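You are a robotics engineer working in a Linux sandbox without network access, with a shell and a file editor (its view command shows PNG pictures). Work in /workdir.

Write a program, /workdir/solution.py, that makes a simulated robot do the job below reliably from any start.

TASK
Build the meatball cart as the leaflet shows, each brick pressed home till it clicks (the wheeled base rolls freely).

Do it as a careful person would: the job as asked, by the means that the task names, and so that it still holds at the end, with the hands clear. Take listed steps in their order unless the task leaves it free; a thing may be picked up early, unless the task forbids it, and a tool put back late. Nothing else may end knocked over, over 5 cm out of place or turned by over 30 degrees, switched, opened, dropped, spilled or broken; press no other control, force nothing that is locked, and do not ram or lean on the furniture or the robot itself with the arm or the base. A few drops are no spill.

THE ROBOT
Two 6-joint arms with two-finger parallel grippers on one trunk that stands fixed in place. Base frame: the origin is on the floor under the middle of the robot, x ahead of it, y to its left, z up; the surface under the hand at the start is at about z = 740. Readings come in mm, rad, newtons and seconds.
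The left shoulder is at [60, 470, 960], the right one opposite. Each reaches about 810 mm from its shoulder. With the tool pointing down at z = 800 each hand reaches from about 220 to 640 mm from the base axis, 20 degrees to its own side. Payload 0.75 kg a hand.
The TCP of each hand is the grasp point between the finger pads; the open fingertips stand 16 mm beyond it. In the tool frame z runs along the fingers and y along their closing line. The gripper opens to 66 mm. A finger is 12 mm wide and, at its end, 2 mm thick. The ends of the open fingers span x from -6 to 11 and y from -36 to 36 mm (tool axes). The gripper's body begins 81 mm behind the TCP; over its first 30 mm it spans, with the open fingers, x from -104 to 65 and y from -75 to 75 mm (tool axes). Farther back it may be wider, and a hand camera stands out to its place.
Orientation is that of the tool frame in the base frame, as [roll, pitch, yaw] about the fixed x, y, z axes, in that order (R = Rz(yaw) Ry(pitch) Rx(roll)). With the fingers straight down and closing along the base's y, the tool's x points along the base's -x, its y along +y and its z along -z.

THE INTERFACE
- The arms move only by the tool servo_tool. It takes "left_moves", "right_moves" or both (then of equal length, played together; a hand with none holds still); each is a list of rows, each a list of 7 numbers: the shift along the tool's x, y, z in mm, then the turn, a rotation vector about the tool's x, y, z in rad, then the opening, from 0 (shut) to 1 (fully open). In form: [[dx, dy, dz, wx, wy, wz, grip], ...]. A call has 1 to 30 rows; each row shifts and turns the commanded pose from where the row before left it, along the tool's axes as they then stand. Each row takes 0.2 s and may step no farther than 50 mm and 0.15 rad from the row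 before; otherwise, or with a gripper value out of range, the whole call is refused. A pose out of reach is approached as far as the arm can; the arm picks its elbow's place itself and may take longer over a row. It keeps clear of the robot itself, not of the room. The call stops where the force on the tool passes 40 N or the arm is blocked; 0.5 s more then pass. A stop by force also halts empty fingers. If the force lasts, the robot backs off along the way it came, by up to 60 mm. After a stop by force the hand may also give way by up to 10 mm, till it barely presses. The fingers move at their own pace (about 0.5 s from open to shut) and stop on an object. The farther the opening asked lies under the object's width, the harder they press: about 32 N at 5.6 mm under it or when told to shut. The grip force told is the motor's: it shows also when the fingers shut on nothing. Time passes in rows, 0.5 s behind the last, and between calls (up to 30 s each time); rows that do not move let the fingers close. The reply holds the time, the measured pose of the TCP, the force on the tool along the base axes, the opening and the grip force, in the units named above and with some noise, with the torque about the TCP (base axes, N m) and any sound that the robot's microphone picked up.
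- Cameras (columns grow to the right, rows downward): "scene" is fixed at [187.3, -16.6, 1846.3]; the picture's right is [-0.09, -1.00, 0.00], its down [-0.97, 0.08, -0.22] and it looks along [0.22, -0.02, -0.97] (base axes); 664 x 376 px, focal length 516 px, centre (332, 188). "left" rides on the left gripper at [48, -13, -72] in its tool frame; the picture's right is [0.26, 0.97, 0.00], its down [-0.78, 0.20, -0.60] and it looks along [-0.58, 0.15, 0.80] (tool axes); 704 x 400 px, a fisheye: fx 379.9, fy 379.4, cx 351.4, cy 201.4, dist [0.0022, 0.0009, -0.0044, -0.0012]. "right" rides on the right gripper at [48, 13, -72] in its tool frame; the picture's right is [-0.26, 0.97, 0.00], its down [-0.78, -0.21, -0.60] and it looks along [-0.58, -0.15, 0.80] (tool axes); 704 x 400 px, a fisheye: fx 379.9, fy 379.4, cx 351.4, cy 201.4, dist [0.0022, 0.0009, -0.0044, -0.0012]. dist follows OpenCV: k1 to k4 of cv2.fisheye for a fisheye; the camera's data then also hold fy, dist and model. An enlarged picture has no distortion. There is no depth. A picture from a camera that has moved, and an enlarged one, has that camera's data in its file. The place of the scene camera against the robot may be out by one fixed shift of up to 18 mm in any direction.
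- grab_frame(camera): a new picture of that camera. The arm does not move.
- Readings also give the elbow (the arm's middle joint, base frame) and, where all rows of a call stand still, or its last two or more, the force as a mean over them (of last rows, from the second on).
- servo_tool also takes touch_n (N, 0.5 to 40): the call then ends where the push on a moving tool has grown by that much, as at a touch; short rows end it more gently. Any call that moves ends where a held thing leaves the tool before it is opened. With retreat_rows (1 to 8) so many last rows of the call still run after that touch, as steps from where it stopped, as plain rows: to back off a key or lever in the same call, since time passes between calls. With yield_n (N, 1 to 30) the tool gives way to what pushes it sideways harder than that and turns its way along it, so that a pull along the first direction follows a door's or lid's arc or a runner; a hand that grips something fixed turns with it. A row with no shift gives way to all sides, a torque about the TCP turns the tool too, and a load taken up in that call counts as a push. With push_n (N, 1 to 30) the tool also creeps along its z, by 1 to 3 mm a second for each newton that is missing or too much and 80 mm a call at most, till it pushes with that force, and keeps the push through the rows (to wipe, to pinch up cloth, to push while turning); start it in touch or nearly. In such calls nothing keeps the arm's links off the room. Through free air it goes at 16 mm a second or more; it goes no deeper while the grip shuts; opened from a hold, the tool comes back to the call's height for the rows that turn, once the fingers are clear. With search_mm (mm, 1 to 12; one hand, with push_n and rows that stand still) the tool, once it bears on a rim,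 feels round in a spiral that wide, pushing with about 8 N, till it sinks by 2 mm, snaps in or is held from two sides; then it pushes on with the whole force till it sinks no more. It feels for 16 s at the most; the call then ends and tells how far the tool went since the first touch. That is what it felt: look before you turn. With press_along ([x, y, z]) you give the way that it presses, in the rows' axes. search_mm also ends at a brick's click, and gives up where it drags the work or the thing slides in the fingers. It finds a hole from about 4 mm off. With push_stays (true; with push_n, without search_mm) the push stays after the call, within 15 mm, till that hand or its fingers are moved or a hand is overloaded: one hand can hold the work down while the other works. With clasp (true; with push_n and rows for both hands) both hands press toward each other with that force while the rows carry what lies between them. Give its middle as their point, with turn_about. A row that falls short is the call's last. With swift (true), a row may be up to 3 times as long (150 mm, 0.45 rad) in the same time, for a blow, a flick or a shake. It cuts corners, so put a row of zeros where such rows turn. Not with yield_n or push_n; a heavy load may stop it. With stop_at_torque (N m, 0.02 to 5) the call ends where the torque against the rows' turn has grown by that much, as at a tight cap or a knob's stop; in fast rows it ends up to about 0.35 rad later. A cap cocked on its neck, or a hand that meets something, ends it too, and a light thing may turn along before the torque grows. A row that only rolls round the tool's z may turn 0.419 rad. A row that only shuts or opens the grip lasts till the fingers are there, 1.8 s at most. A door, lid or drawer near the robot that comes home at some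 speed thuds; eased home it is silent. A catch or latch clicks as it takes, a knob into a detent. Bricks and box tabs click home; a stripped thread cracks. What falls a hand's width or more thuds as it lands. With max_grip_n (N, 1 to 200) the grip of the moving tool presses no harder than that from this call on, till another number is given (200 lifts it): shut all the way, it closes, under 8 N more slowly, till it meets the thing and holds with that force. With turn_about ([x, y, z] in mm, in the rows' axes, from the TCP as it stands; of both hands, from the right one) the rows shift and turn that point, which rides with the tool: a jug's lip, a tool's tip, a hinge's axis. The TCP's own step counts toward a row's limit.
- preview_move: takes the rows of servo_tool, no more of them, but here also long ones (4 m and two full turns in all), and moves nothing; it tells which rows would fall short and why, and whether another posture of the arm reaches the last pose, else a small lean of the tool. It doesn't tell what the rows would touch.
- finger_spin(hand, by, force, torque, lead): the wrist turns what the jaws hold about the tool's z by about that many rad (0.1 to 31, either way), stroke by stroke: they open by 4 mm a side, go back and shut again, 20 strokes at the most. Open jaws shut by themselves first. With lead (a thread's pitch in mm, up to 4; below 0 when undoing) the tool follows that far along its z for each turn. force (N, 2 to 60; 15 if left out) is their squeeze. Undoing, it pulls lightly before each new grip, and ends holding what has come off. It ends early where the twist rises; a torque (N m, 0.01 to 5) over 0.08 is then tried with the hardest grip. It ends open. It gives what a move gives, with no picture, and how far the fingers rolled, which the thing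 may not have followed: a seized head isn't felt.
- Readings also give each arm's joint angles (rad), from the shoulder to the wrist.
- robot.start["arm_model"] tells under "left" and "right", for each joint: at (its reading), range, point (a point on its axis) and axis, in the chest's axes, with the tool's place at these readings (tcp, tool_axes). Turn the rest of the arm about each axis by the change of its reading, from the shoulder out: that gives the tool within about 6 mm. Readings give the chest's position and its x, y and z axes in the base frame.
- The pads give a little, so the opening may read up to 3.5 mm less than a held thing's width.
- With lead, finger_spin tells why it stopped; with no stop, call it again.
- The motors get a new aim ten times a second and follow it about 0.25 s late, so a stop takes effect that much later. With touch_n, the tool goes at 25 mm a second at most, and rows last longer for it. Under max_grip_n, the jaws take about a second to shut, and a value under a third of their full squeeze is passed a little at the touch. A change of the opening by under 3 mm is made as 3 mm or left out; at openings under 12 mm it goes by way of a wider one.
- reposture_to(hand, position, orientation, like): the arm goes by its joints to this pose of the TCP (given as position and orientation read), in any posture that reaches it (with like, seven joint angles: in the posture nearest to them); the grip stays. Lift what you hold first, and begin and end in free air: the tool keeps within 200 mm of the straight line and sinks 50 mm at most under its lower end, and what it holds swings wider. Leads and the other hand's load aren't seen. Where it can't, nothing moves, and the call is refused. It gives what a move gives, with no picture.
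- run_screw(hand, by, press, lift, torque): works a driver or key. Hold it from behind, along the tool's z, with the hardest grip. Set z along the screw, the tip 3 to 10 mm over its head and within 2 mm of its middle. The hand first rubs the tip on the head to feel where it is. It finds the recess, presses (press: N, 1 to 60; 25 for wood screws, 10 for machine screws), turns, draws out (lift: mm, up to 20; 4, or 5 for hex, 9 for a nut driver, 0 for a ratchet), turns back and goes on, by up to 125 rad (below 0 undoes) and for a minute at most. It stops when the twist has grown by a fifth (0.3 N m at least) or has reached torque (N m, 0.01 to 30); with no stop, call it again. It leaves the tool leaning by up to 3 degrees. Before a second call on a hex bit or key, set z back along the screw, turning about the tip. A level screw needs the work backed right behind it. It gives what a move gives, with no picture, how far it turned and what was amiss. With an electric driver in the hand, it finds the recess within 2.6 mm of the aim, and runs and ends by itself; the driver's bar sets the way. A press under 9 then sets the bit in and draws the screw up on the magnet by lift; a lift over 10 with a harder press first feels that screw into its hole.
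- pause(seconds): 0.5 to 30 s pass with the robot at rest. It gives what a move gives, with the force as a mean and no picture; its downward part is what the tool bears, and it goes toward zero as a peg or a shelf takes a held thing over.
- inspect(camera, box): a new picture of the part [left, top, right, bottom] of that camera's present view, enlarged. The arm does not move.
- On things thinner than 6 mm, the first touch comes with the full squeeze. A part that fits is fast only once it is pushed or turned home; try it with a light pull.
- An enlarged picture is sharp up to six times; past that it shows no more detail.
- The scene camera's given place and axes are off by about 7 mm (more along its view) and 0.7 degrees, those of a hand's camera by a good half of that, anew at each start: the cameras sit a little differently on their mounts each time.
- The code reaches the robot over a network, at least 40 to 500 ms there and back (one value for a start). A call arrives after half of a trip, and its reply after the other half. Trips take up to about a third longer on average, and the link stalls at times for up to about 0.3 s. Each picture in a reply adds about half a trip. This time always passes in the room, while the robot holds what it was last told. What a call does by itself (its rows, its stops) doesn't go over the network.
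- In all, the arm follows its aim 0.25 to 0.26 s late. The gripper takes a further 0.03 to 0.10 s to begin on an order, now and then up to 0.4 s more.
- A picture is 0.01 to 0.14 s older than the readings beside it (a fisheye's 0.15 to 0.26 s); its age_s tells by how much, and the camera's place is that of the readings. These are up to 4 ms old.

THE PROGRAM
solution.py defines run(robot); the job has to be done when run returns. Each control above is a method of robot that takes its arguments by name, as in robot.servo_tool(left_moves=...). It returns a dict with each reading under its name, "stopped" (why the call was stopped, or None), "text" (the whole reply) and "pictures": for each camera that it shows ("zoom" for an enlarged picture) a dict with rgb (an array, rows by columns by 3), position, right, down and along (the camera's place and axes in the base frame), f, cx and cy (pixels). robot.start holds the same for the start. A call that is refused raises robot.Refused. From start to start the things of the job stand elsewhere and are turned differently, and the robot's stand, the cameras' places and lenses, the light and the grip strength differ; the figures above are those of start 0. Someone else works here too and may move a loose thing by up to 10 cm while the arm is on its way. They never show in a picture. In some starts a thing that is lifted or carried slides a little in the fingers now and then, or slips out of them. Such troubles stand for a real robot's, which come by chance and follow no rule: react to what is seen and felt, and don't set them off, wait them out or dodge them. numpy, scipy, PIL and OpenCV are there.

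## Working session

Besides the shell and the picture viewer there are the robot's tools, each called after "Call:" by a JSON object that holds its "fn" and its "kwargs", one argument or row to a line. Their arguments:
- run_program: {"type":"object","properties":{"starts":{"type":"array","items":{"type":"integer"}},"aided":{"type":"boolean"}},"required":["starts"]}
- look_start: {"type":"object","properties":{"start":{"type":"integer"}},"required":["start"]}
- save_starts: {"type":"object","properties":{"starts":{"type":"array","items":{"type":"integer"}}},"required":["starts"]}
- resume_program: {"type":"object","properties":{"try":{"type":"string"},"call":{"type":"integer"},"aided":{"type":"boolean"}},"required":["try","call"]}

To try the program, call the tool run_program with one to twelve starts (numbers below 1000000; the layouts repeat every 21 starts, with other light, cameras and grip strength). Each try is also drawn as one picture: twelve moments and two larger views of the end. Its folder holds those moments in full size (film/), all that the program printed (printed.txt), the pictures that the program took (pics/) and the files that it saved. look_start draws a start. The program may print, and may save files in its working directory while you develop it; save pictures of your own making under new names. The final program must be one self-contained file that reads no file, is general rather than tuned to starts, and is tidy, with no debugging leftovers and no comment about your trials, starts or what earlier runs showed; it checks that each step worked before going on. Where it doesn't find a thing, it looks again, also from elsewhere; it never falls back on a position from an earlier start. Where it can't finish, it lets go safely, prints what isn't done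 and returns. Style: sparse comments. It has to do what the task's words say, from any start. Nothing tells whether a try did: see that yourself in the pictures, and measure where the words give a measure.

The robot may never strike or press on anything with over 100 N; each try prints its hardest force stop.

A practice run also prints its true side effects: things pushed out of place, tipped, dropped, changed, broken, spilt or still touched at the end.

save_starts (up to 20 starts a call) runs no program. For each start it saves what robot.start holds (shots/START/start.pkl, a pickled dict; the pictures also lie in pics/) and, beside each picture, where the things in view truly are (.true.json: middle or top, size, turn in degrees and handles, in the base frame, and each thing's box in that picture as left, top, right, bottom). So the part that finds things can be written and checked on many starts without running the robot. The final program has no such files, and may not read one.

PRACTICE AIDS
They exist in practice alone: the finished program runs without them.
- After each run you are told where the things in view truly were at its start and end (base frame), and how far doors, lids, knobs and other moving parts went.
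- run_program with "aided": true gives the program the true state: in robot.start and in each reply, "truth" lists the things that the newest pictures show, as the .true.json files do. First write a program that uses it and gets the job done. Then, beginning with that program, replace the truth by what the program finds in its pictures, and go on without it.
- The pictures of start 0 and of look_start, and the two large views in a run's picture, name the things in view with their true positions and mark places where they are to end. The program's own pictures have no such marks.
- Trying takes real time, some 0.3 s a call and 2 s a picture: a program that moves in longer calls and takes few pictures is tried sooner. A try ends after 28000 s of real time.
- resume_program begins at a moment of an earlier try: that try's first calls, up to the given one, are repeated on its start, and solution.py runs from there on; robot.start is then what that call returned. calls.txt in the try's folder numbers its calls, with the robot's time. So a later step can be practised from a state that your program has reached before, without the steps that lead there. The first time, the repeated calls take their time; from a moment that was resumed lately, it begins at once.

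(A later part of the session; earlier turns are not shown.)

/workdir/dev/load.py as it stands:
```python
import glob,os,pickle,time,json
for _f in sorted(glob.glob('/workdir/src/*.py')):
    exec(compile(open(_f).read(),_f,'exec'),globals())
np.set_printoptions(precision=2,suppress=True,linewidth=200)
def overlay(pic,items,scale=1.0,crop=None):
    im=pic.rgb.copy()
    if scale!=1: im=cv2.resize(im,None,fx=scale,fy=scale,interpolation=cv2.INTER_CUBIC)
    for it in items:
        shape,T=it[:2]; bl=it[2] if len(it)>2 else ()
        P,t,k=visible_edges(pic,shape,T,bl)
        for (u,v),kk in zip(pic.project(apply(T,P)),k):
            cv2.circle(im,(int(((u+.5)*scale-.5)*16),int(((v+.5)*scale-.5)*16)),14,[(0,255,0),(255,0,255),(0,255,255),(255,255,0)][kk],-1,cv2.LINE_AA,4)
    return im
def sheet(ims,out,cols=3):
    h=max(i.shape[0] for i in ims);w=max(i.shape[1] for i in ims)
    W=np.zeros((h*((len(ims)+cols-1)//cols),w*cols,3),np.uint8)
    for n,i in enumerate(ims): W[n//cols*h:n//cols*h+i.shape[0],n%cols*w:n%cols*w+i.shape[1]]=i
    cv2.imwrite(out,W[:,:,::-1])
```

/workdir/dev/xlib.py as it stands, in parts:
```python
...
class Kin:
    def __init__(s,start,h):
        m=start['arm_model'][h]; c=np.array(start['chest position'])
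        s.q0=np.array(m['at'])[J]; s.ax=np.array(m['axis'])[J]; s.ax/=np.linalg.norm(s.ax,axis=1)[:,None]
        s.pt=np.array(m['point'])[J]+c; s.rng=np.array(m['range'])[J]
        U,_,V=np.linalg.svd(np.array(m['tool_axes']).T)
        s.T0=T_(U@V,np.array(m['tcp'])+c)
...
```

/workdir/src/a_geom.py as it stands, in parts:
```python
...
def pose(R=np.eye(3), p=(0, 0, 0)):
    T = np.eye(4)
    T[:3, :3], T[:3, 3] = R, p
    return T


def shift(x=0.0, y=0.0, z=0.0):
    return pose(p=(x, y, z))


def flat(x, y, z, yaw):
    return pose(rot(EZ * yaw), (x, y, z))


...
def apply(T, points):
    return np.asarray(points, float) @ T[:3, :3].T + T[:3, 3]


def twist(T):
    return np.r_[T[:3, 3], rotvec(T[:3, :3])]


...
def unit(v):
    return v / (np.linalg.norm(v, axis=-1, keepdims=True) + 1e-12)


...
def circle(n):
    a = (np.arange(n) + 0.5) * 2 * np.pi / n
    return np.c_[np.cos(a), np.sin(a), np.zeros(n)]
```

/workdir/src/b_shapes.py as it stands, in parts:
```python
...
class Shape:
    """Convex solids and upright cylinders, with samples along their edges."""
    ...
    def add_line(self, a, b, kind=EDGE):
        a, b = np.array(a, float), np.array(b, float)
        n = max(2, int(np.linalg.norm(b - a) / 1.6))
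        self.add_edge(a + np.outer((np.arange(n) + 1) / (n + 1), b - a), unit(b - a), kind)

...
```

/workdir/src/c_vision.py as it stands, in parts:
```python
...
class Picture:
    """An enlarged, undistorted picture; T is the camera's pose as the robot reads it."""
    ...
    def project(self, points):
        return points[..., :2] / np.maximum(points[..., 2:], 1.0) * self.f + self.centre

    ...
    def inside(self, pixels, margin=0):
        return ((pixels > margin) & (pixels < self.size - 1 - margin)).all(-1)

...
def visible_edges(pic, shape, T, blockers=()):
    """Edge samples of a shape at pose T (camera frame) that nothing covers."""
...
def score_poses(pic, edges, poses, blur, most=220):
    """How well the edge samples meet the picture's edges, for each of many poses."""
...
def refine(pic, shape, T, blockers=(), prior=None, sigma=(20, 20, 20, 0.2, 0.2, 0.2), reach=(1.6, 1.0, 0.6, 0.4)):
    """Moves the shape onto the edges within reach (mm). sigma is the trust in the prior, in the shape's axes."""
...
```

View /tmp/a.png

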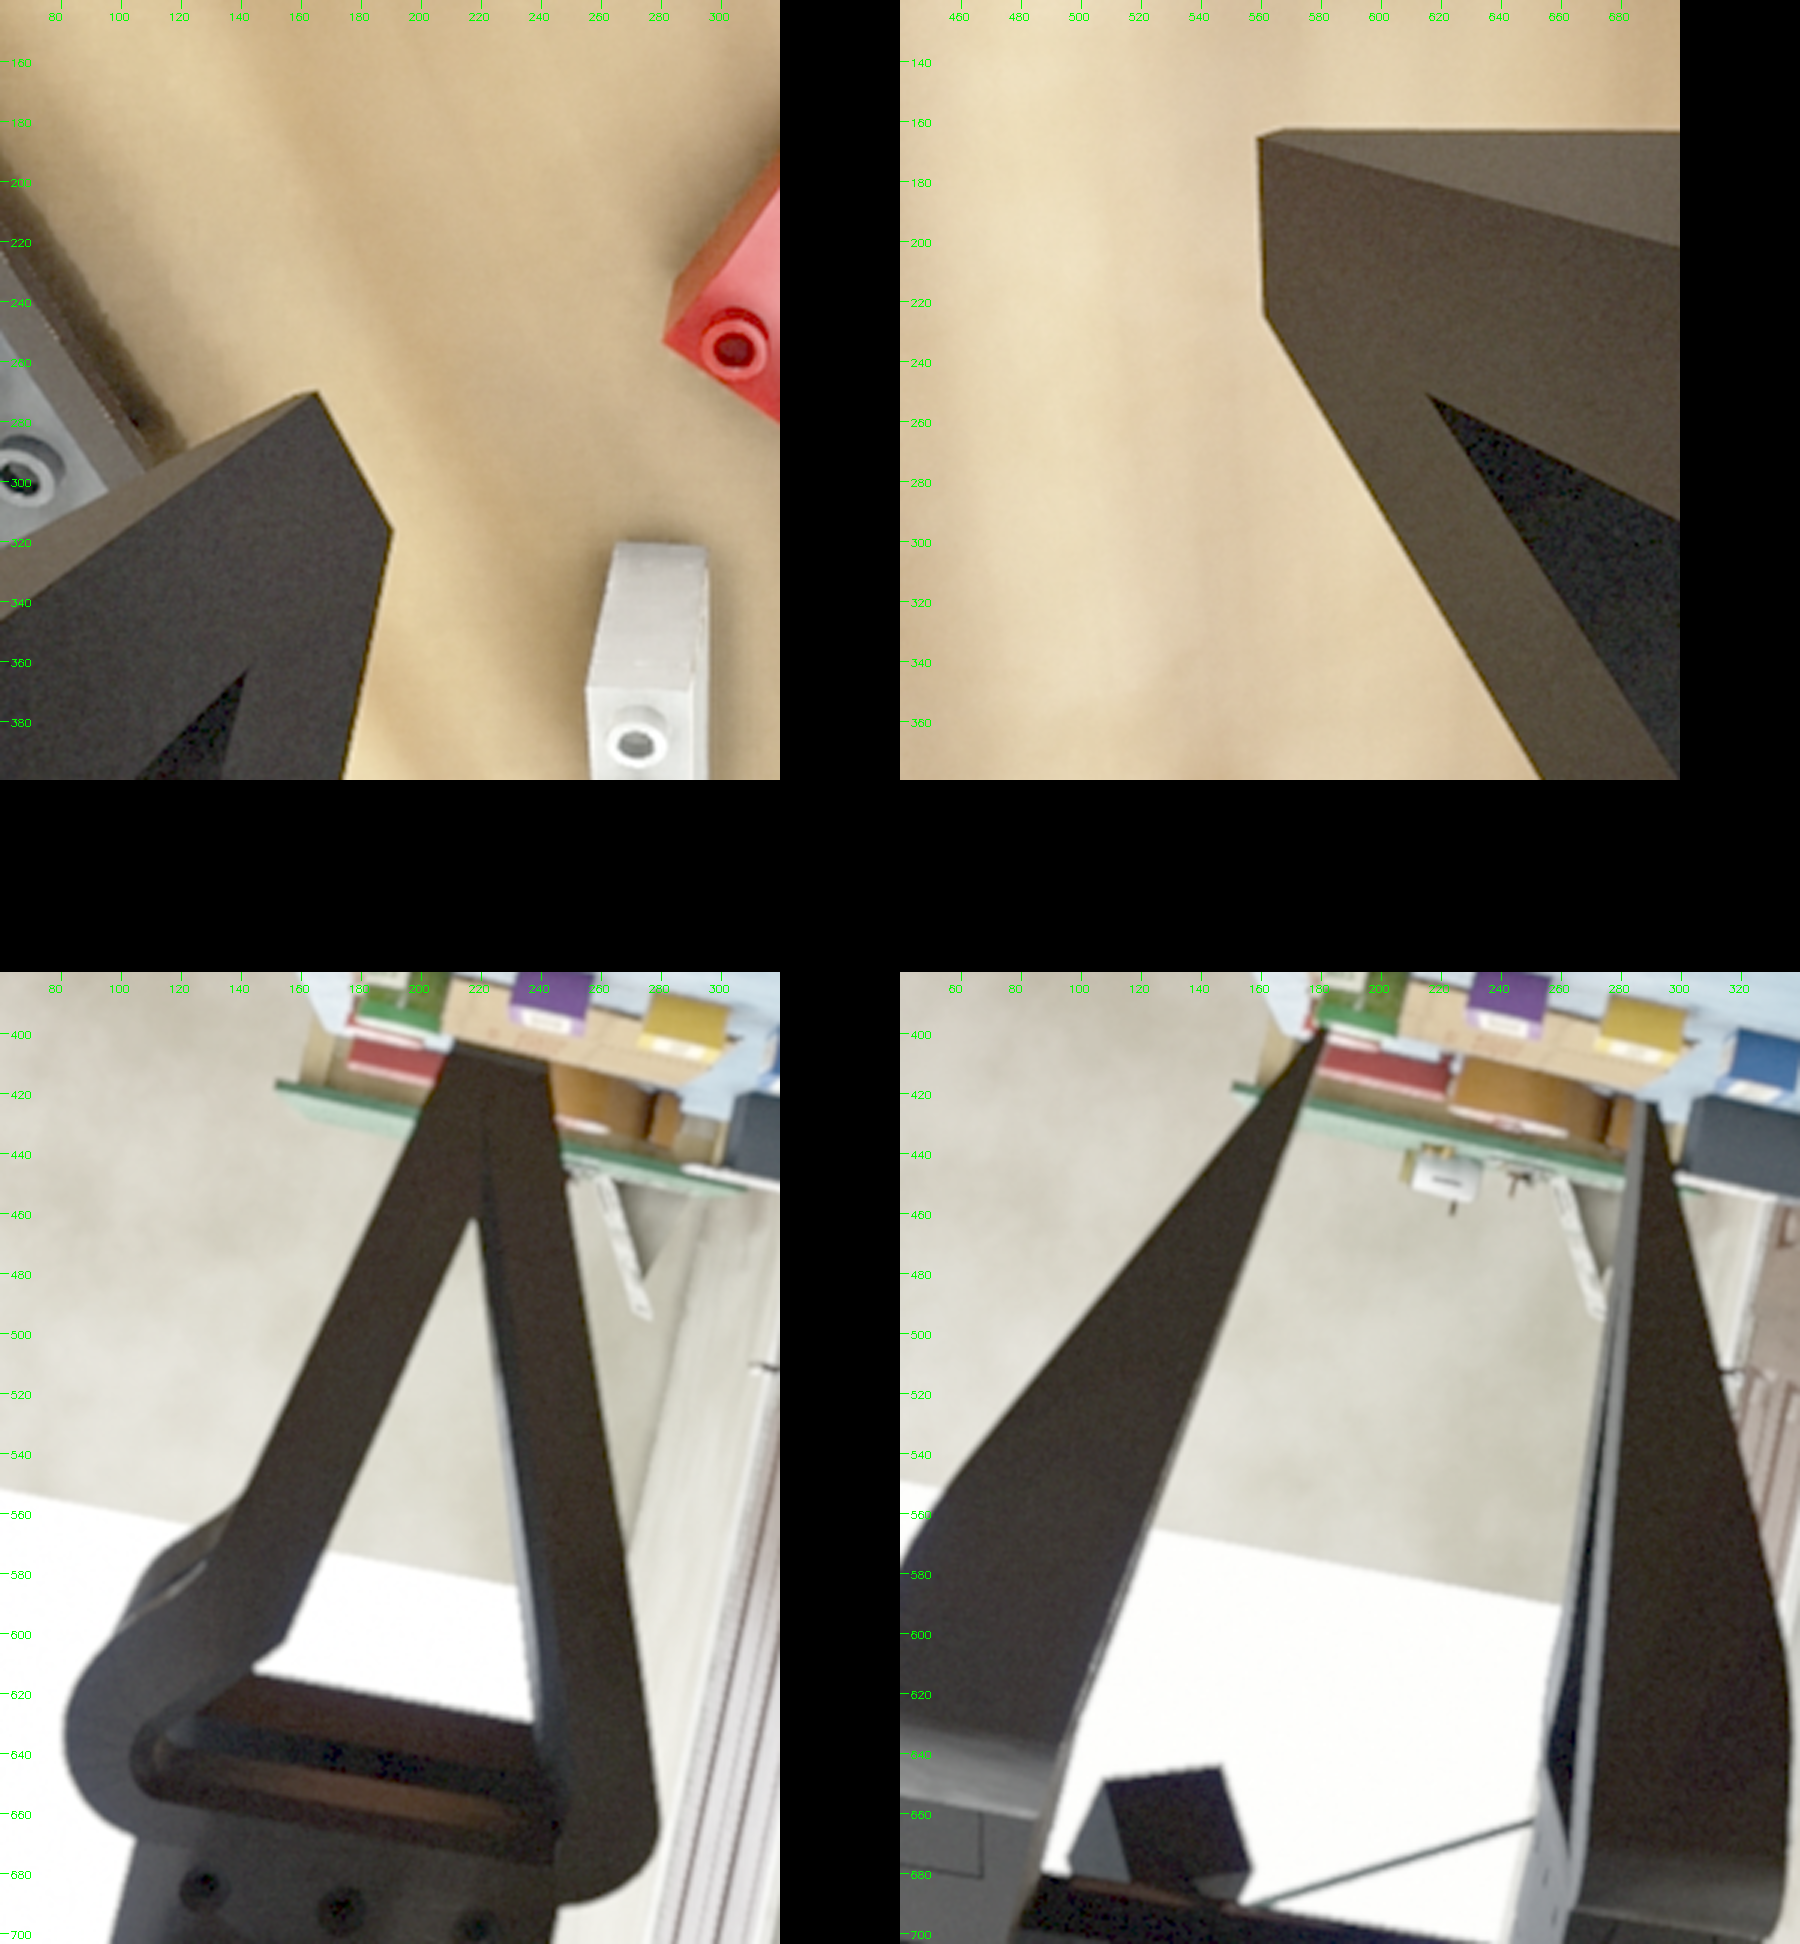

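```bash
cd /workdir; cat > dev/t3.py <<'E'
exec(open('/workdir/dev/load.py').read())
D=pickle.load(open('runs/005_start0/log.pkl','rb'))
pics=[l for l in D['log'] if l['kind']=='pic']
own=[l for l in pics if l['tag'].startswith('own')]
def Tof(r,h): return pose(Rotation.from_euler('xyz',r[h+'_orientation']).as_matrix(),r[h+'_position'])
for h in ('left','right'):
    A=[]
    for s in range(20):
        st=pickle.load(open(f'shots/{s}/start.pkl','rb'))
        X=inv(Tof(st,h))@Picture(st['pictures'][h]).T;A.append(twist(X))
    print(h,np.mean(A,0).round(4).tolist(),np.std(A,0).round(4).tolist(), [ (st['pictures'][h][k]) for k in ('f','cx','cy')])
C0=np.mean([twist(inv(Tof(l['r'],'right'))@Picture(l['pic']).T) for l in own],0);print(C0)
def lines(p,op):
    w,t,a,b,c,a2,gap=p[6:13]
    out=[]
    for s in(-1,1):
        y=op/2+gap
        A=np.array([w/2,s*y,16]);B=np.array([-w/2,s*y,16]);Ao=A+[0,s*t,0]
        out+=[(A,B,1),(B,B+np.array([-a2,s*b,-1])*45,0),(Ao,Ao+np.array([a,s*c,-1])*25,0),(A,Ao,2)]
    return out
p=np.r_[np.zeros(6),11,1.3,.29,.1,.36,.29,0]
def cam(p): return inv(pose(rot(p[3:6])@rot(C0[3:]),C0[:3]+p[:3]))
# start from hand-read corners
l=own[4];pic=Picture(l['pic'])
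obs=np.array([[165.5,270],[191,316],[559,165],[561.5,225]])
def r0(x):
    q=p.copy();q[:3]=x[:3];q[6]=x[3];L=lines(q,65.9)
    return (pic.project(apply(cam(q),[L[0][0],L[0][1],L[4][0],L[4][1]]))-obs).ravel()
s=least_squares(r0,[0,0,0,11]);print(s.x,s.fun);p[:3]=s.x[:3];p[6]=s.x[3]
for it,rng in enumerate((14,10,6,3,2,2)):
    data=[]
    for l in own:
        pic=Picture(l['pic']);op=l['r']['right_opening'];g=cv2.GaussianBlur(pic.rgb.astype(np.float32).mean(2),(0,0),.8)
        for i,(A,B,k) in enumerate(lines(p,op)):
            tt=np.linspace(.1,.9,25 if k<2 else 4) if k<2 else np.linspace(.35,.65,4)
            P=apply(cam(p),A+np.outer(tt,B-A));u=pic.project(P);d=unit(u[-1]-u[0]);n=np.array([-d[1],d[0]])
            st=np.arange(-rng,rng+.01,.25)
            pr=cv2.remap(g,(u[:,None]+n*st[:,None]).astype(np.float32),None,cv2.INTER_LINEAR)
            gr=np.abs(np.gradient(pr,axis=1));j=gr.argmax(1);ok=(gr.max(1)>3)&(pr.min(1)<50)&pic.inside(u,rng)&(j>0)&(j<len(st)-1)
            o=(gr**4*st).sum(1)/(gr**4).sum(1)
            data.append((pic,op,i,tt[ok],(u+n*o[:,None])[ok],n))
    def res(p):
        r=[]
        for pic,op,i,tt,u,n in data:
            A,B,k=lines(p,op)[i]
            r.append((pic.project(apply(cam(p),A+np.outer(tt,B-A)))-u)@n)
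        return np.r_[np.concatenate(r),p[3:6]/.007*.5]
    s=least_squares(res,p,loss='cauchy',f_scale=max(.4,rng/4));p=s.x
    print(np.round(p,4).tolist(),np.median(np.abs(s.fun)))
ims=[]
for l in own:
    pic=Picture(l['pic']);im=(255*(pic.rgb/255.)**.5).astype(np.uint8)
    for A,B,k in lines(p,l['r']['right_opening']):
        u=pic.project(apply(cam(p),[A,B]));cv2.line(im,tuple((u[0]*16).astype(int)),tuple((u[1]*16).astype(int)),(0,255,0),1,cv2.LINE_AA,4)
    for s in(-1,1):
      for y in (6,31):
        P=circle(30)[:,[0,2,1]]*13+(22,s*(l['r']['right_opening']/2+y),-56)
        P=apply(cam(p),P)
        for u in pic.project(P[P[:,2]>5]): cv2.circle(im,tuple(u.astype(int)),2,(255,0,0),-1)
    ims.append(im)
sheet(ims,'/tmp/a.png')
E
python3 dev/t3.py
```

```text
left [48.3475, -12.9178, -71.419, -0.5441, -0.4184, 1.2644] [0.336, 0.3973, 0.1854, 0.0012, 0.001, 0.0013] [379.9, 351.4, 201.4]
right [48.3947, 12.7622, -72.9696, -0.4486, -0.5822, 1.759] [0.2149, 0.1977, 0.1569, 0.0012, 0.0012, 0.0015] [379.9, 351.4, 201.4]
[ 48.28  12.65 -73.15  -0.45  -0.58   1.76]
[-10.    -3.37   6.16   9.9 ] [-0.34 -3.19 -0.92 -1.82  0.73  2.65  0.36  1.84]
[-9.7853, -2.5721, 6.1614, 0.0018, -0.0031, 0.0122, 10.0011, 1.8391, 0.1991, 0.1031, 0.4714, 0.3667, -0.039] 0.18274471855363736
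[-10.0285, -2.5349, 6.0169, 0.0018, -0.0, 0.0133, 10.0152, 1.6388, 0.1869, 0.1021, 0.4569, 0.3714, -0.0328] 0.2098681003724502
[-10.0809, -2.5055, 6.0047, 0.002, 0.0006, 0.0135, 10.0199, 1.6576, 0.1853, 0.1018, 0.4601, 0.3709, -0.0327] 0.2009384474563809
[-10.133, -2.4854, 5.9782, 0.002, 0.0013, 0.0138, 10.0274, 1.6696, 0.1832, 0.1018, 0.4626, 0.3711, -0.0285] 0.18593669981653388
[-10.1235, -2.4673, 5.9889, 0.0021, 0.0012, 0.014, 10.0294, 1.69, 0.1827, 0.1018, 0.4632, 0.3709, -0.0279] 0.16959060929715317
[-10.1196, -2.4697, 5.99, 0.0021, 0.0012, 0.014, 10.0303, 1.6918, 0.1831, 0.1018, 0.4625, 0.3708, -0.028] 0.16746073284472374/workdir/dev/t3.py:40: RuntimeWarning: invalid value encountered in divide
  o=(gr**4*st).sum(1)/(gr**4).sum(1)
```

View /tmp/a.png

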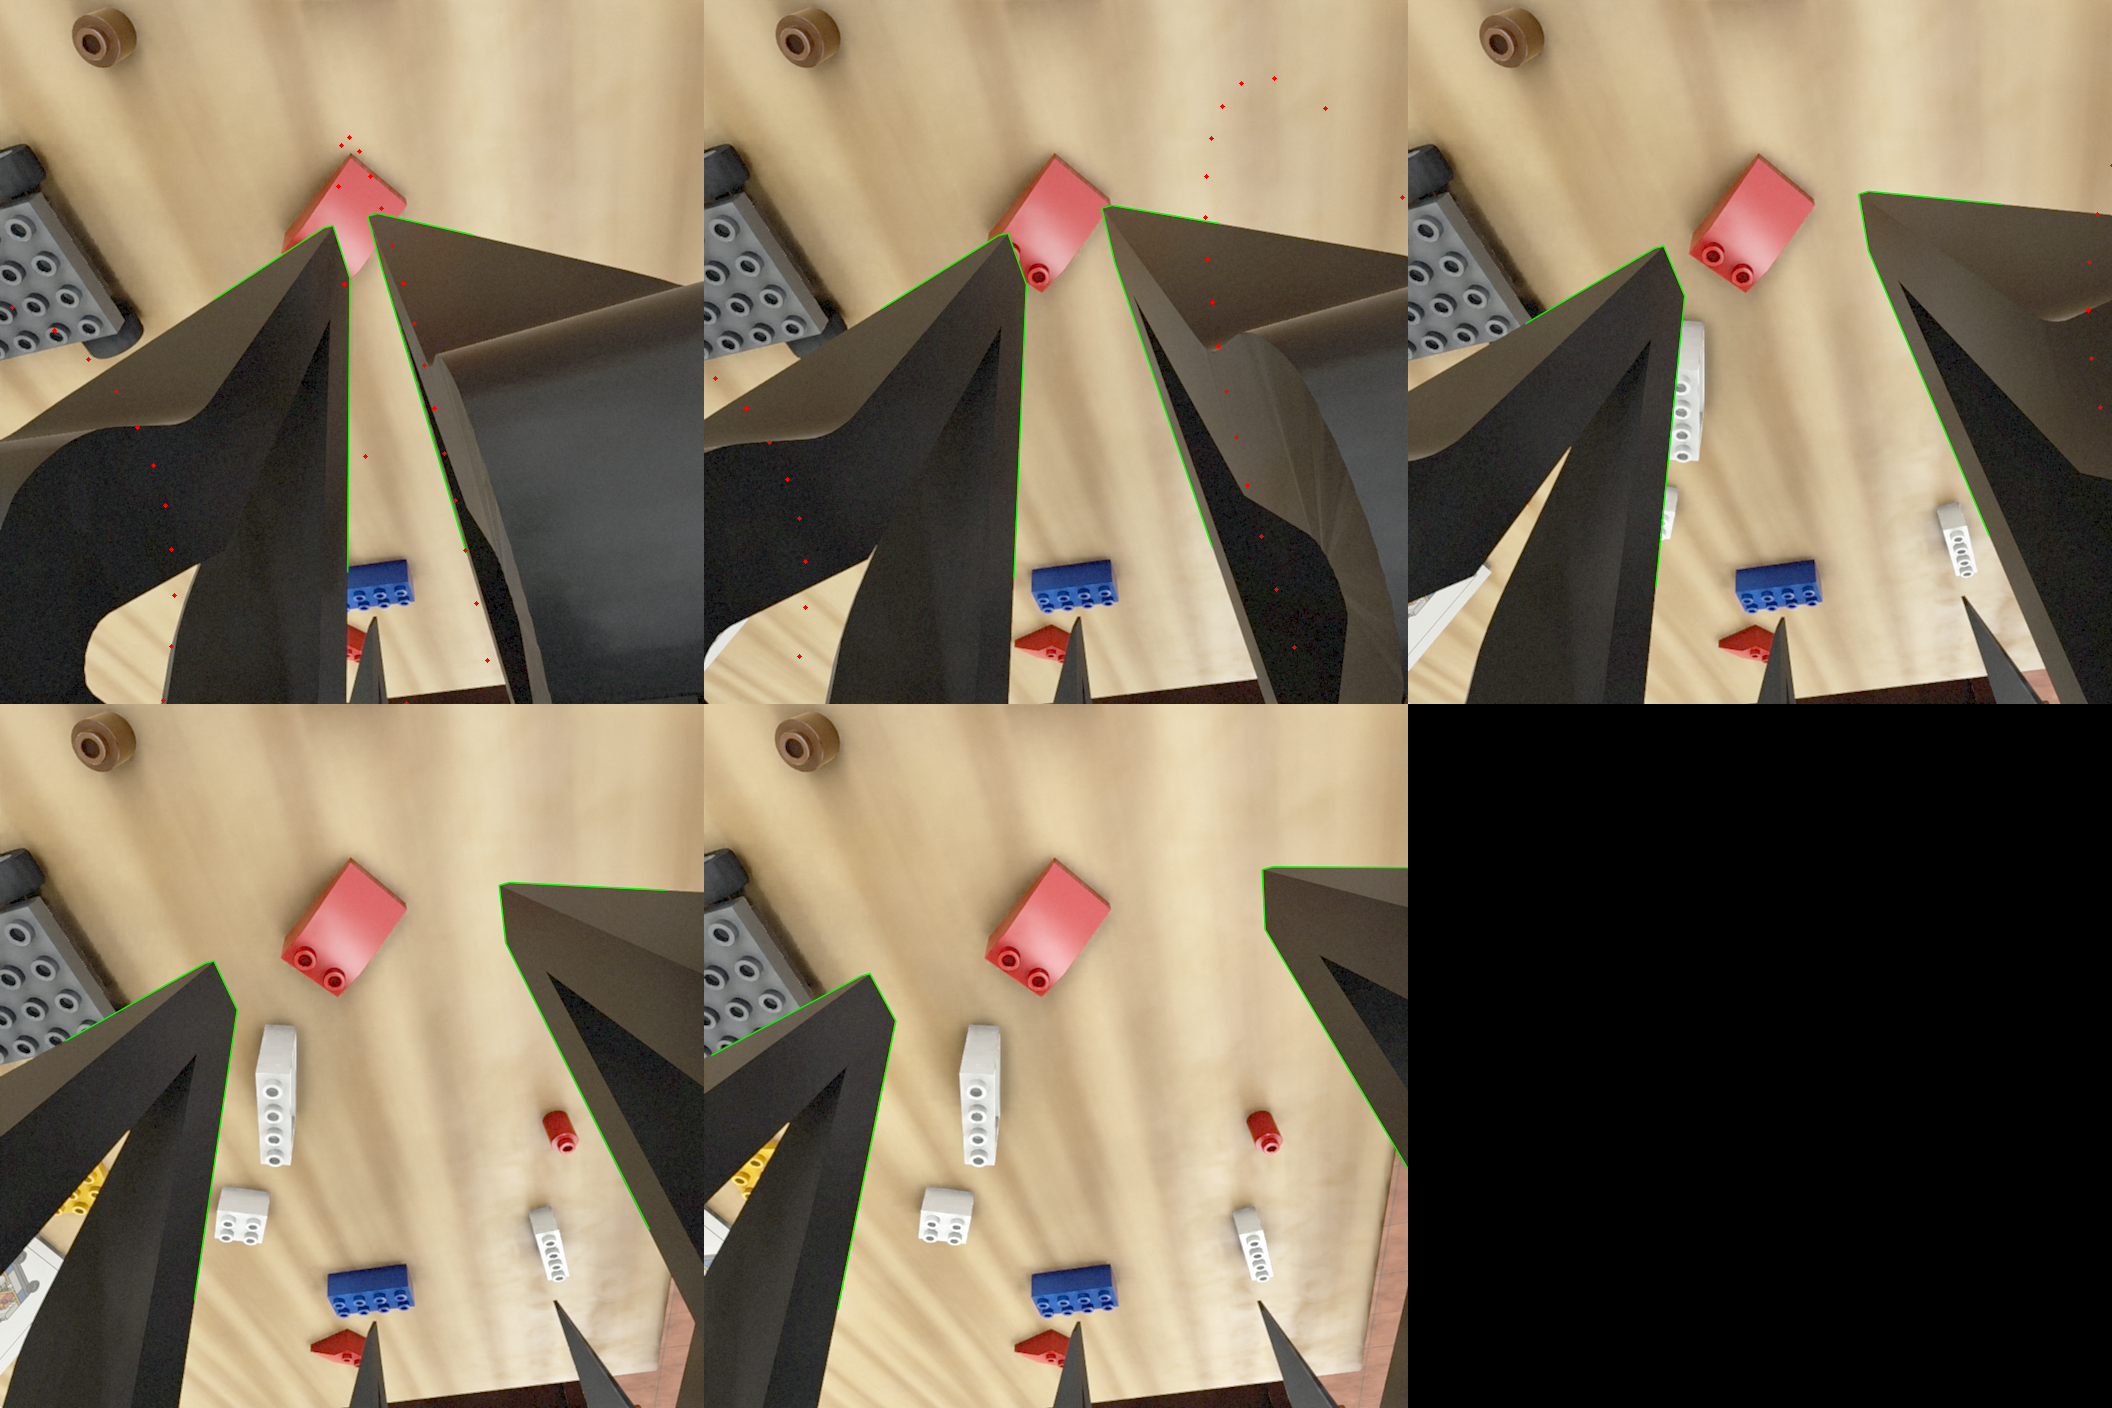

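```bash
cd /workdir; cat > dev/t4.py <<'E'
exec(open('/workdir/dev/load.py').read())
def Tof(r,h): return pose(Rotation.from_euler('xyz',r[h+'_orientation']).as_matrix(),r[h+'_position'])
def undist(p,f=450):
    K=np.array([[p['f'],0,p['cx']-.5],[0,p['fy'],p['cy']-.5],[0,0,1]]);N=np.array([[f,0,351.5],[0,f,351.5],[0,0,1]])
    m=cv2.fisheye.initUndistortRectifyMap(K,np.array(p['dist'],float),np.eye(3),N,(704,704),cv2.CV_32FC1)
    return dict(p,rgb=cv2.remap(p['rgb'],*m,cv2.INTER_CUBIC,borderMode=cv2.BORDER_REPLICATE),f=f,cx=352,cy=352)
def fingers(op):
    S=Shape();w,t,a,b,c,a2=10.03,1.69,.183,.102,.4625,.371
    for s in(-1,1):
        A=np.array([w/2,s*op/2,0]);B=A-[w,0,0];Ao=A+[0,s*t,0]
        for P,Q in [(A,B),(A,B),(B,B+np.array([-a2,s*b,-1])*40),(Ao,Ao+np.array([a,s*c,-1])*22)]: S.add_line(P,Q)
    return S
res={};ims=[]
for h in ('left','right'):
    A=[]
    for s in range(20):
        st=pickle.load(open(f'shots/{s}/start.pkl','rb'))
        pic=Picture(undist(st['pictures'][h]));T0=inv(pic.T)@Tof(st,h)@shift(5,0,16)
        S=fingers(st[h+'_opening']);e=visible_edges(pic,S,T0)
        g=np.arange(-12,12.1,1.5)
        H=np.array([T0@shift(x,y,z) for x in g for y in g for z in g])
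        sc=score_poses(pic,e,H,3.0)
        f=max((refine(pic,S,H[i],prior=T0,sigma=(9,9,9,.02,.02,.02),reach=(2,1.6,1,.6,.4)) for i in np.argsort(-sc)[:5]),key=lambda f:f.support)
        v=twist(inv(T0)@f.T);A.append(v);print(h,s,round(f.support,2),v*[1,1,1,57,57,57],np.sqrt(np.diag(f.cover))*[1,1,1,57,57,57])
    print(np.mean(A,0)*[1,1,1,57,57,57],np.std(A,0)*[1,1,1,57,57,57])
E
python3 dev/t4.py
```

```text
left 0 0.92 [-1.97  0.14 -0.87  0.37 -0.54 -0.37] [0.18 0.09 0.26 0.35 0.45 0.27]
left 1 0.97 [ 0.64 -4.95 -0.5   0.14 -0.15  0.06] [0.15 0.08 0.21 0.3  0.4  0.23]
left 2 0.89 [ 3.94  0.83 -3.01 -0.58 -0.37  0.36] [0.17 0.08 0.23 0.29 0.41 0.22]
left 3 0.97 [-5.84  4.15  1.61 -0.35 -0.49  0.44] [0.2  0.08 0.27 0.34 0.46 0.27]
left 4 0.99 [ 4.59  2.25  0.36 -0.14 -0.24  0.41] [0.15 0.07 0.23 0.29 0.39 0.19]
left 5 0.99 [-0.84 -2.4   5.21  0.17 -0.13  0.15] [0.19 0.09 0.3  0.34 0.46 0.24]
left 6 0.98 [-2.72 -2.54  3.4  -0.05 -0.7   0.18] [0.17 0.08 0.25 0.32 0.42 0.23]
left 7 0.97 [ 0.3   2.21 -1.22 -0.16 -0.25  0.38] [0.16 0.08 0.25 0.31 0.41 0.22]
left 8 0.88 [-1.51 -2.29 -3.9   0.01 -0.38  0.12] [0.17 0.09 0.27 0.34 0.42 0.26]
left 9 0.91 [ 4.39 -1.76 -0.22  0.34 -0.37 -0.25] [0.14 0.07 0.24 0.28 0.37 0.18]
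left 10 0.99 [-2.47  1.8  -2.05  0.2  -0.6   0.38] [0.18 0.09 0.29 0.33 0.43 0.25]
left 11 0.99 [-1.6  -1.95 -0.47 -0.05 -0.69  0.03] [0.16 0.08 0.23 0.3  0.41 0.23]
left 12 0.89 [ 2.29 -4.33 -8.15  0.02 -0.58  0.37] [0.15 0.08 0.22 0.29 0.39 0.22]
left 13 0.99 [ 1.11 -3.65 -7.68  0.18 -0.41  0.24] [0.14 0.08 0.19 0.28 0.36 0.22]
left 14 0.96 [-0.37 -1.1  -5.02  0.23 -0.51  0.08] [0.16 0.08 0.22 0.3  0.39 0.23]
left 15 0.96 [-0.24 -3.3  -4.57 -0.33 -0.79 -0.14] [0.16 0.08 0.22 0.3  0.4  0.24]
left 16 0.99 [-2.46  1.98  1.42  0.34 -0.1   0.07] [0.17 0.08 0.26 0.31 0.43 0.25]
left 17 0.92 [ 2.55 -0.83 -2.69 -0.14 -0.45 -0.47] [0.15 0.08 0.22 0.31 0.44 0.22]
left 18 0.99 [ 0.88 -2.77 -2.82 -0.33 -0.77  0.76] [0.15 0.08 0.22 0.29 0.38 0.21]
left 19 0.88 [-2.19 -1.6  -1.15  0.11 -0.76  0.42] [0.18 0.1  0.32 0.35 0.44 0.25]
[-0.08 -1.01 -1.62 -0.   -0.46  0.16] [2.63 2.44 3.24 0.26 0.21 0.29]
right 0 0.98 [ 5.36  3.32 -6.2  -0.03 -0.08 -0.82] [0.13 0.07 0.2  0.27 0.35 0.19]
right 1 0.99 [-6.83  0.96  1.47 -0.12 -0.35 -0.5 ] [0.21 0.1  0.34 0.35 0.49 0.29]
right 2 0.81 [ 2.63  1.11 -1.67 -0.52 -0.41 -0.06] [0.2  0.1  0.29 0.34 0.45 0.26]
right 3 0.98 [-0.97  1.89 -5.69 -0.36 -0.86 -0.  ] [0.16 0.08 0.23 0.31 0.4  0.23]
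right 4 0.96 [-6.1   0.51  3.64 -0.69 -0.63  0.05] [0.19 0.09 0.28 0.34 0.47 0.27]
right 5 0.99 [-5.13  0.07 -0.34 -0.07 -0.38 -0.23] [0.17 0.08 0.26 0.32 0.43 0.26]
right 6 0.99 [ 2.59  3.55 -9.69 -0.34 -0.61  0.07] [0.14 0.07 0.2  0.28 0.36 0.21]
right 7 0.97 [-0.2   1.5  -1.13 -0.11 -0.72 -0.08] [0.17 0.09 0.27 0.34 0.43 0.23]
right 8 0.99 [ 0.97 -0.14 -0.1  -0.66 -0.53  0.07] [0.16 0.07 0.23 0.3  0.4  0.22]
right 9 0.99 [-5.23 -3.29  6.07 -0.14 -0.45  0.05] [0.2  0.09 0.32 0.34 0.48 0.26]
right 10 0.99 [-1.15 -3.61 -0.09 -0.25 -0.47 -0.42] [0.19 0.09 0.31 0.33 0.46 0.24]
right 11 0.99 [ 1.93 -5.78 -5.16 -0.25 -0.72 -0.2 ] [0.16 0.07 0.24 0.29 0.39 0.21]
right 12 1.0 [-2.79 -0.14 -2.48 -0.33 -0.57 -0.23] [0.16 0.08 0.24 0.31 0.41 0.24]
right 13 0.98 [-1.11  5.41 -2.4  -0.47 -0.36 -0.3 ] [0.16 0.08 0.23 0.32 0.42 0.24]
right 14 0.99 [-7.28  1.04  3.29 -0.21 -0.63 -0.09] [0.2  0.1  0.33 0.35 0.49 0.28]
right 15 0.98 [ 2.92 -0.32  2.54 -0.37 -0.46 -0.21] [0.15 0.07 0.24 0.29 0.4  0.2 ]
right 16 0.99 [-1.79  1.07 -2.7   0.05 -0.42  0.04] [0.17 0.08 0.26 0.31 0.42 0.24]
right 17 0.99 [ 6.44  2.5  -7.69 -0.1  -0.65 -0.61] [0.14 0.07 0.21 0.27 0.35 0.18]
right 18 0.98 [ 0.79 -0.16 -0.85 -0.09 -0.52 -0.48] [0.15 0.07 0.24 0.29 0.4  0.21]
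right 19 1.0 [-5.56  1.49 -0.99 -0.12 -0.54 -0.11] [0.17 0.08 0.24 0.32 0.43 0.26]
[-1.03  0.55 -1.51 -0.26 -0.52 -0.2 ] [3.95 2.48 3.87 0.2  0.16 0.24]
```

```bash
cd /workdir; cat > dev/t5.py <<'E'
exec(open('/workdir/dev/load.py').read())
import matplotlib
E
python3 -c "import matplotlib" ; cat > dev/t5.py <<'E'
exec(open('/workdir/dev/load.py').read())
im=np.full((700,1500,3),255,np.uint8)
def px(p): return (int(750-p[1]),int(700-p[0]))
for sy in(470,-470):
    for r in(300,560,600): cv2.circle(im,px((60,sy)),r,(180,180,180),1)
mind=[]
for s in range(20):
    seen={}
    for c in ['scene','left','right']:
        for t in json.load(open(f'shots/{s}/pics/000_{c}.true.json'))['things']: seen[(t['name'],tuple(t['centre']))]=t
    T=list(seen.values());P=np.array([t['centre'][:2] for t in T])
    d=np.minimum(np.linalg.norm(P-[60,470],axis=1),np.linalg.norm(P-[60,-470],axis=1))
    b=[t for t in T if 'base' in t['name']][0]
    polys=[apply(flat(*t['centre'],np.radians(t['yaw'])),np.array([[-1,-1,0],[1,-1,0],[1,1,0],[-1,1,0]])*np.array(t['size'])/2)[:,:2].astype(np.float32) for t in T]
    gap=min(-cv2.pointPolygonTest(a,tuple(map(float,v)),True) for i,a in enumerate(polys) for j,c in enumerate(polys) if i!=j for v in c)
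    st=pickle.load(open(f'shots/{s}/start.pkl','rb'))
    print(s,'base',b['centre'],b['yaw'],round(d[T.index(b)]),'far',[(t['name'][:14],round(x)) for t,x in zip(T,d) if x>585],'near',round(d.min()),'gap',round(gap),'z',{t['foot_top_z'][0] for t in T},st['chest position'],st['pictures']['scene']['position'],st['pictures']['scene']['f'])
    for t,p in zip(T,P): cv2.circle(im,px(p),8 if t is b else 3,(255,0,0) if t is b else (0,0,255),-1)
cv2.imwrite('/tmp/a.png',im[:,:,::-1])
E
python3 dev/t5.py
```

```text
0 base [520.0, -4.0, 758.0] 179.0 655 far [('dark grey whee', 655), ('yellow three-b', 607)] near 194 gap 24 z {740.0} [0.1, -0.0, 960.0] [ 187.3  -16.6 1846.3] 516.5
1 base [601.0, 329.0, 758.0] -19.0 559 far [('yellow three-b', 635), ('white round br', 636), ('brown round br', 632)] near 228 gap 17 z {740.0} [0.1, -0.0, 959.9] [ 230.2  107.9 1861.2] 458.7
2 base [443.0, -74.0, 758.0] -68.0 551 far [('orange two-by-', 687), ('red round bric', 591)] near 306 gap 23 z {740.0} [-0.1, -0.0, 960.0] [  94.6  156.9 1824. ] 447.2
3 base [510.0, 141.0, 758.0] 10.0 557 far [('red two-by-eig', 620)] near 247 gap 24 z {740.0} [0.1, 0.1, 960.0] [ 198.8 -107.6 1829.7] 515.2
4 base [555.0, 194.0, 758.0] 115.0 567 far [('blue two-by-fo', 650), ('orange two-by-', 600)] near 346 gap 14 z {740.0} [0.1, -0.1, 959.8] [ 197.8  -28.6 1856.3] 516.5
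5 base [665.0, 373.0, 758.0] -33.0 613 far [('dark grey whee', 613), ('white one-by-f', 629), ('light green ro', 590), ('black two-by-t', 636), ('orange two-by-', 668), ('white round br', 698), ('red two-by-eig', 600)] near 248 gap 18 z {740.0} [-0.0, 0.0, 959.9] [ 304.6  363.8 1786.1] 331.2
6 base [682.0, 161.0, 758.0] -76.0 695 far [('dark grey whee', 695), ('blue two-by-fo', 721), ('white one-by-f', 642), ('yellow three-b', 605), ('brown round br', 675)] near 377 gap 17 z {740.0} [-0.1, -0.1, 960.1] [ 302.8  -11.  1894. ] 480.9
7 base [581.0, 93.0, 758.0] -95.0 643 far [('dark grey whee', 643), ('light green ro', 613)] near 257 gap 25 z {740.0} [-0.1, -0.0, 959.8] [-125.9  915.5 2320.7] 516.5
8 base [626.0, 296.0, 758.0] 78.0 592 far [('dark grey whee', 592), ('orange two-by-', 614), ('white round br', 694)] near 284 gap 16 z {740.0} [-0.1, 0.1, 960.0] [ 187.7   59.7 1838.7] 485.8
9 base [562.0, 401.0, 758.0] -78.0 507 far [('orange two-by-', 638)] near 254 gap 28 z {740.0} [-0.1, 0.0, 960.1] [ 168.2  354.2 1844.9] 381.2
10 base [547.0, 187.0, 758.0] 141.0 563 far [('blue two-by-fo', 704), ('yellow three-b', 613), ('white one-by-f', 603)] near 311 gap 20 z {740.0} [0.0, -0.0, 960.1] [  37.3 -931.5 1911.5] 457.6
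11 base [674.0, 346.0, 758.0] -120.0 626 far [('dark grey whee', 626), ('blue two-by-fo', 606), ('red round bric', 669), ('red two-by-eig', 697)] near 351 gap 27 z {740.0} [0.1, -0.0, 959.9] [ 264.3   20.3 1827. ] 473.5
12 base [636.0, 183.0, 758.0] 14.0 644 far [('dark grey whee', 644), ('black two-by-t', 588), ('orange two-by-', 614), ('red round bric', 675), ('white one-by-f', 646)] near 346 gap 18 z {740.0} [0.0, -0.1, 959.8] [ 328.4 -406.4 1779.7] 348.8
13 base [515.0, 428.0, 758.0] 73.0 457 far [('blue two-by-fo', 595), ('grey round bri', 682)] near 179 gap 18 z {740.0} [-0.1, 0.0, 959.8] [  77.7   69.  1854.1] 512.8
14 base [543.0, 146.0, 758.0] 76.0 582 far [('blue two-by-fo', 594), ('black two-by-t', 636)] near 329 gap 21 z {740.0} [0.2, -0.2, 960.1] [ 209.5  121.5 1807.1] 410.8
15 base [565.0, 299.0, 758.0] -156.0 533 far [('yellow three-b', 632), ('grey round bri', 620), ('black two-by-t', 613), ('red round bric', 616)] near 292 gap 22 z {740.0} [0.0, 0.1, 960.0] [  58.9 -170.4 1801.8] 471.5
16 base [625.0, 362.0, 758.0] 56.0 575 far [('blue two-by-fo', 639), ('yellow three-b', 683), ('yellow three-b', 679), ('white round br', 717), ('brown round br', 640), ('red two-by-eig', 589)] near 297 gap 23 z {740.0} [-0.0, -0.2, 960.0] [ 241.3  114.8 1923.6] 477.1
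17 base [601.0, 230.0, 758.0] 109.0 592 far [('dark grey whee', 592), ('yellow three-b', 658), ('brown round br', 658)] near 275 gap 23 z {740.0} [0.0, 0.1, 959.9] [  70.1   -2.3 1825.8] 516.5
18 base [407.0, 156.0, 758.0] -76.0 468 far [('orange two-by-', 662)] near 209 gap 16 z {740.0} [-0.1, -0.0, 960.0] [ 145.    13.8 1861.9] 478.3
19 base [572.0, 303.0, 758.0] 177.0 539 far [('blue two-by-fo', 629), ('brown round br', 668)] near 212 gap 21 z {740.0} [0.2, -0.0, 960.1] [ 177.4 -148.9 1874.1] 400.6Traceback (most recent call last):
  File "<string>", line 1, in <module>
    import matplotlib
ModuleNotFoundError: No module named 'matplotlib'
```

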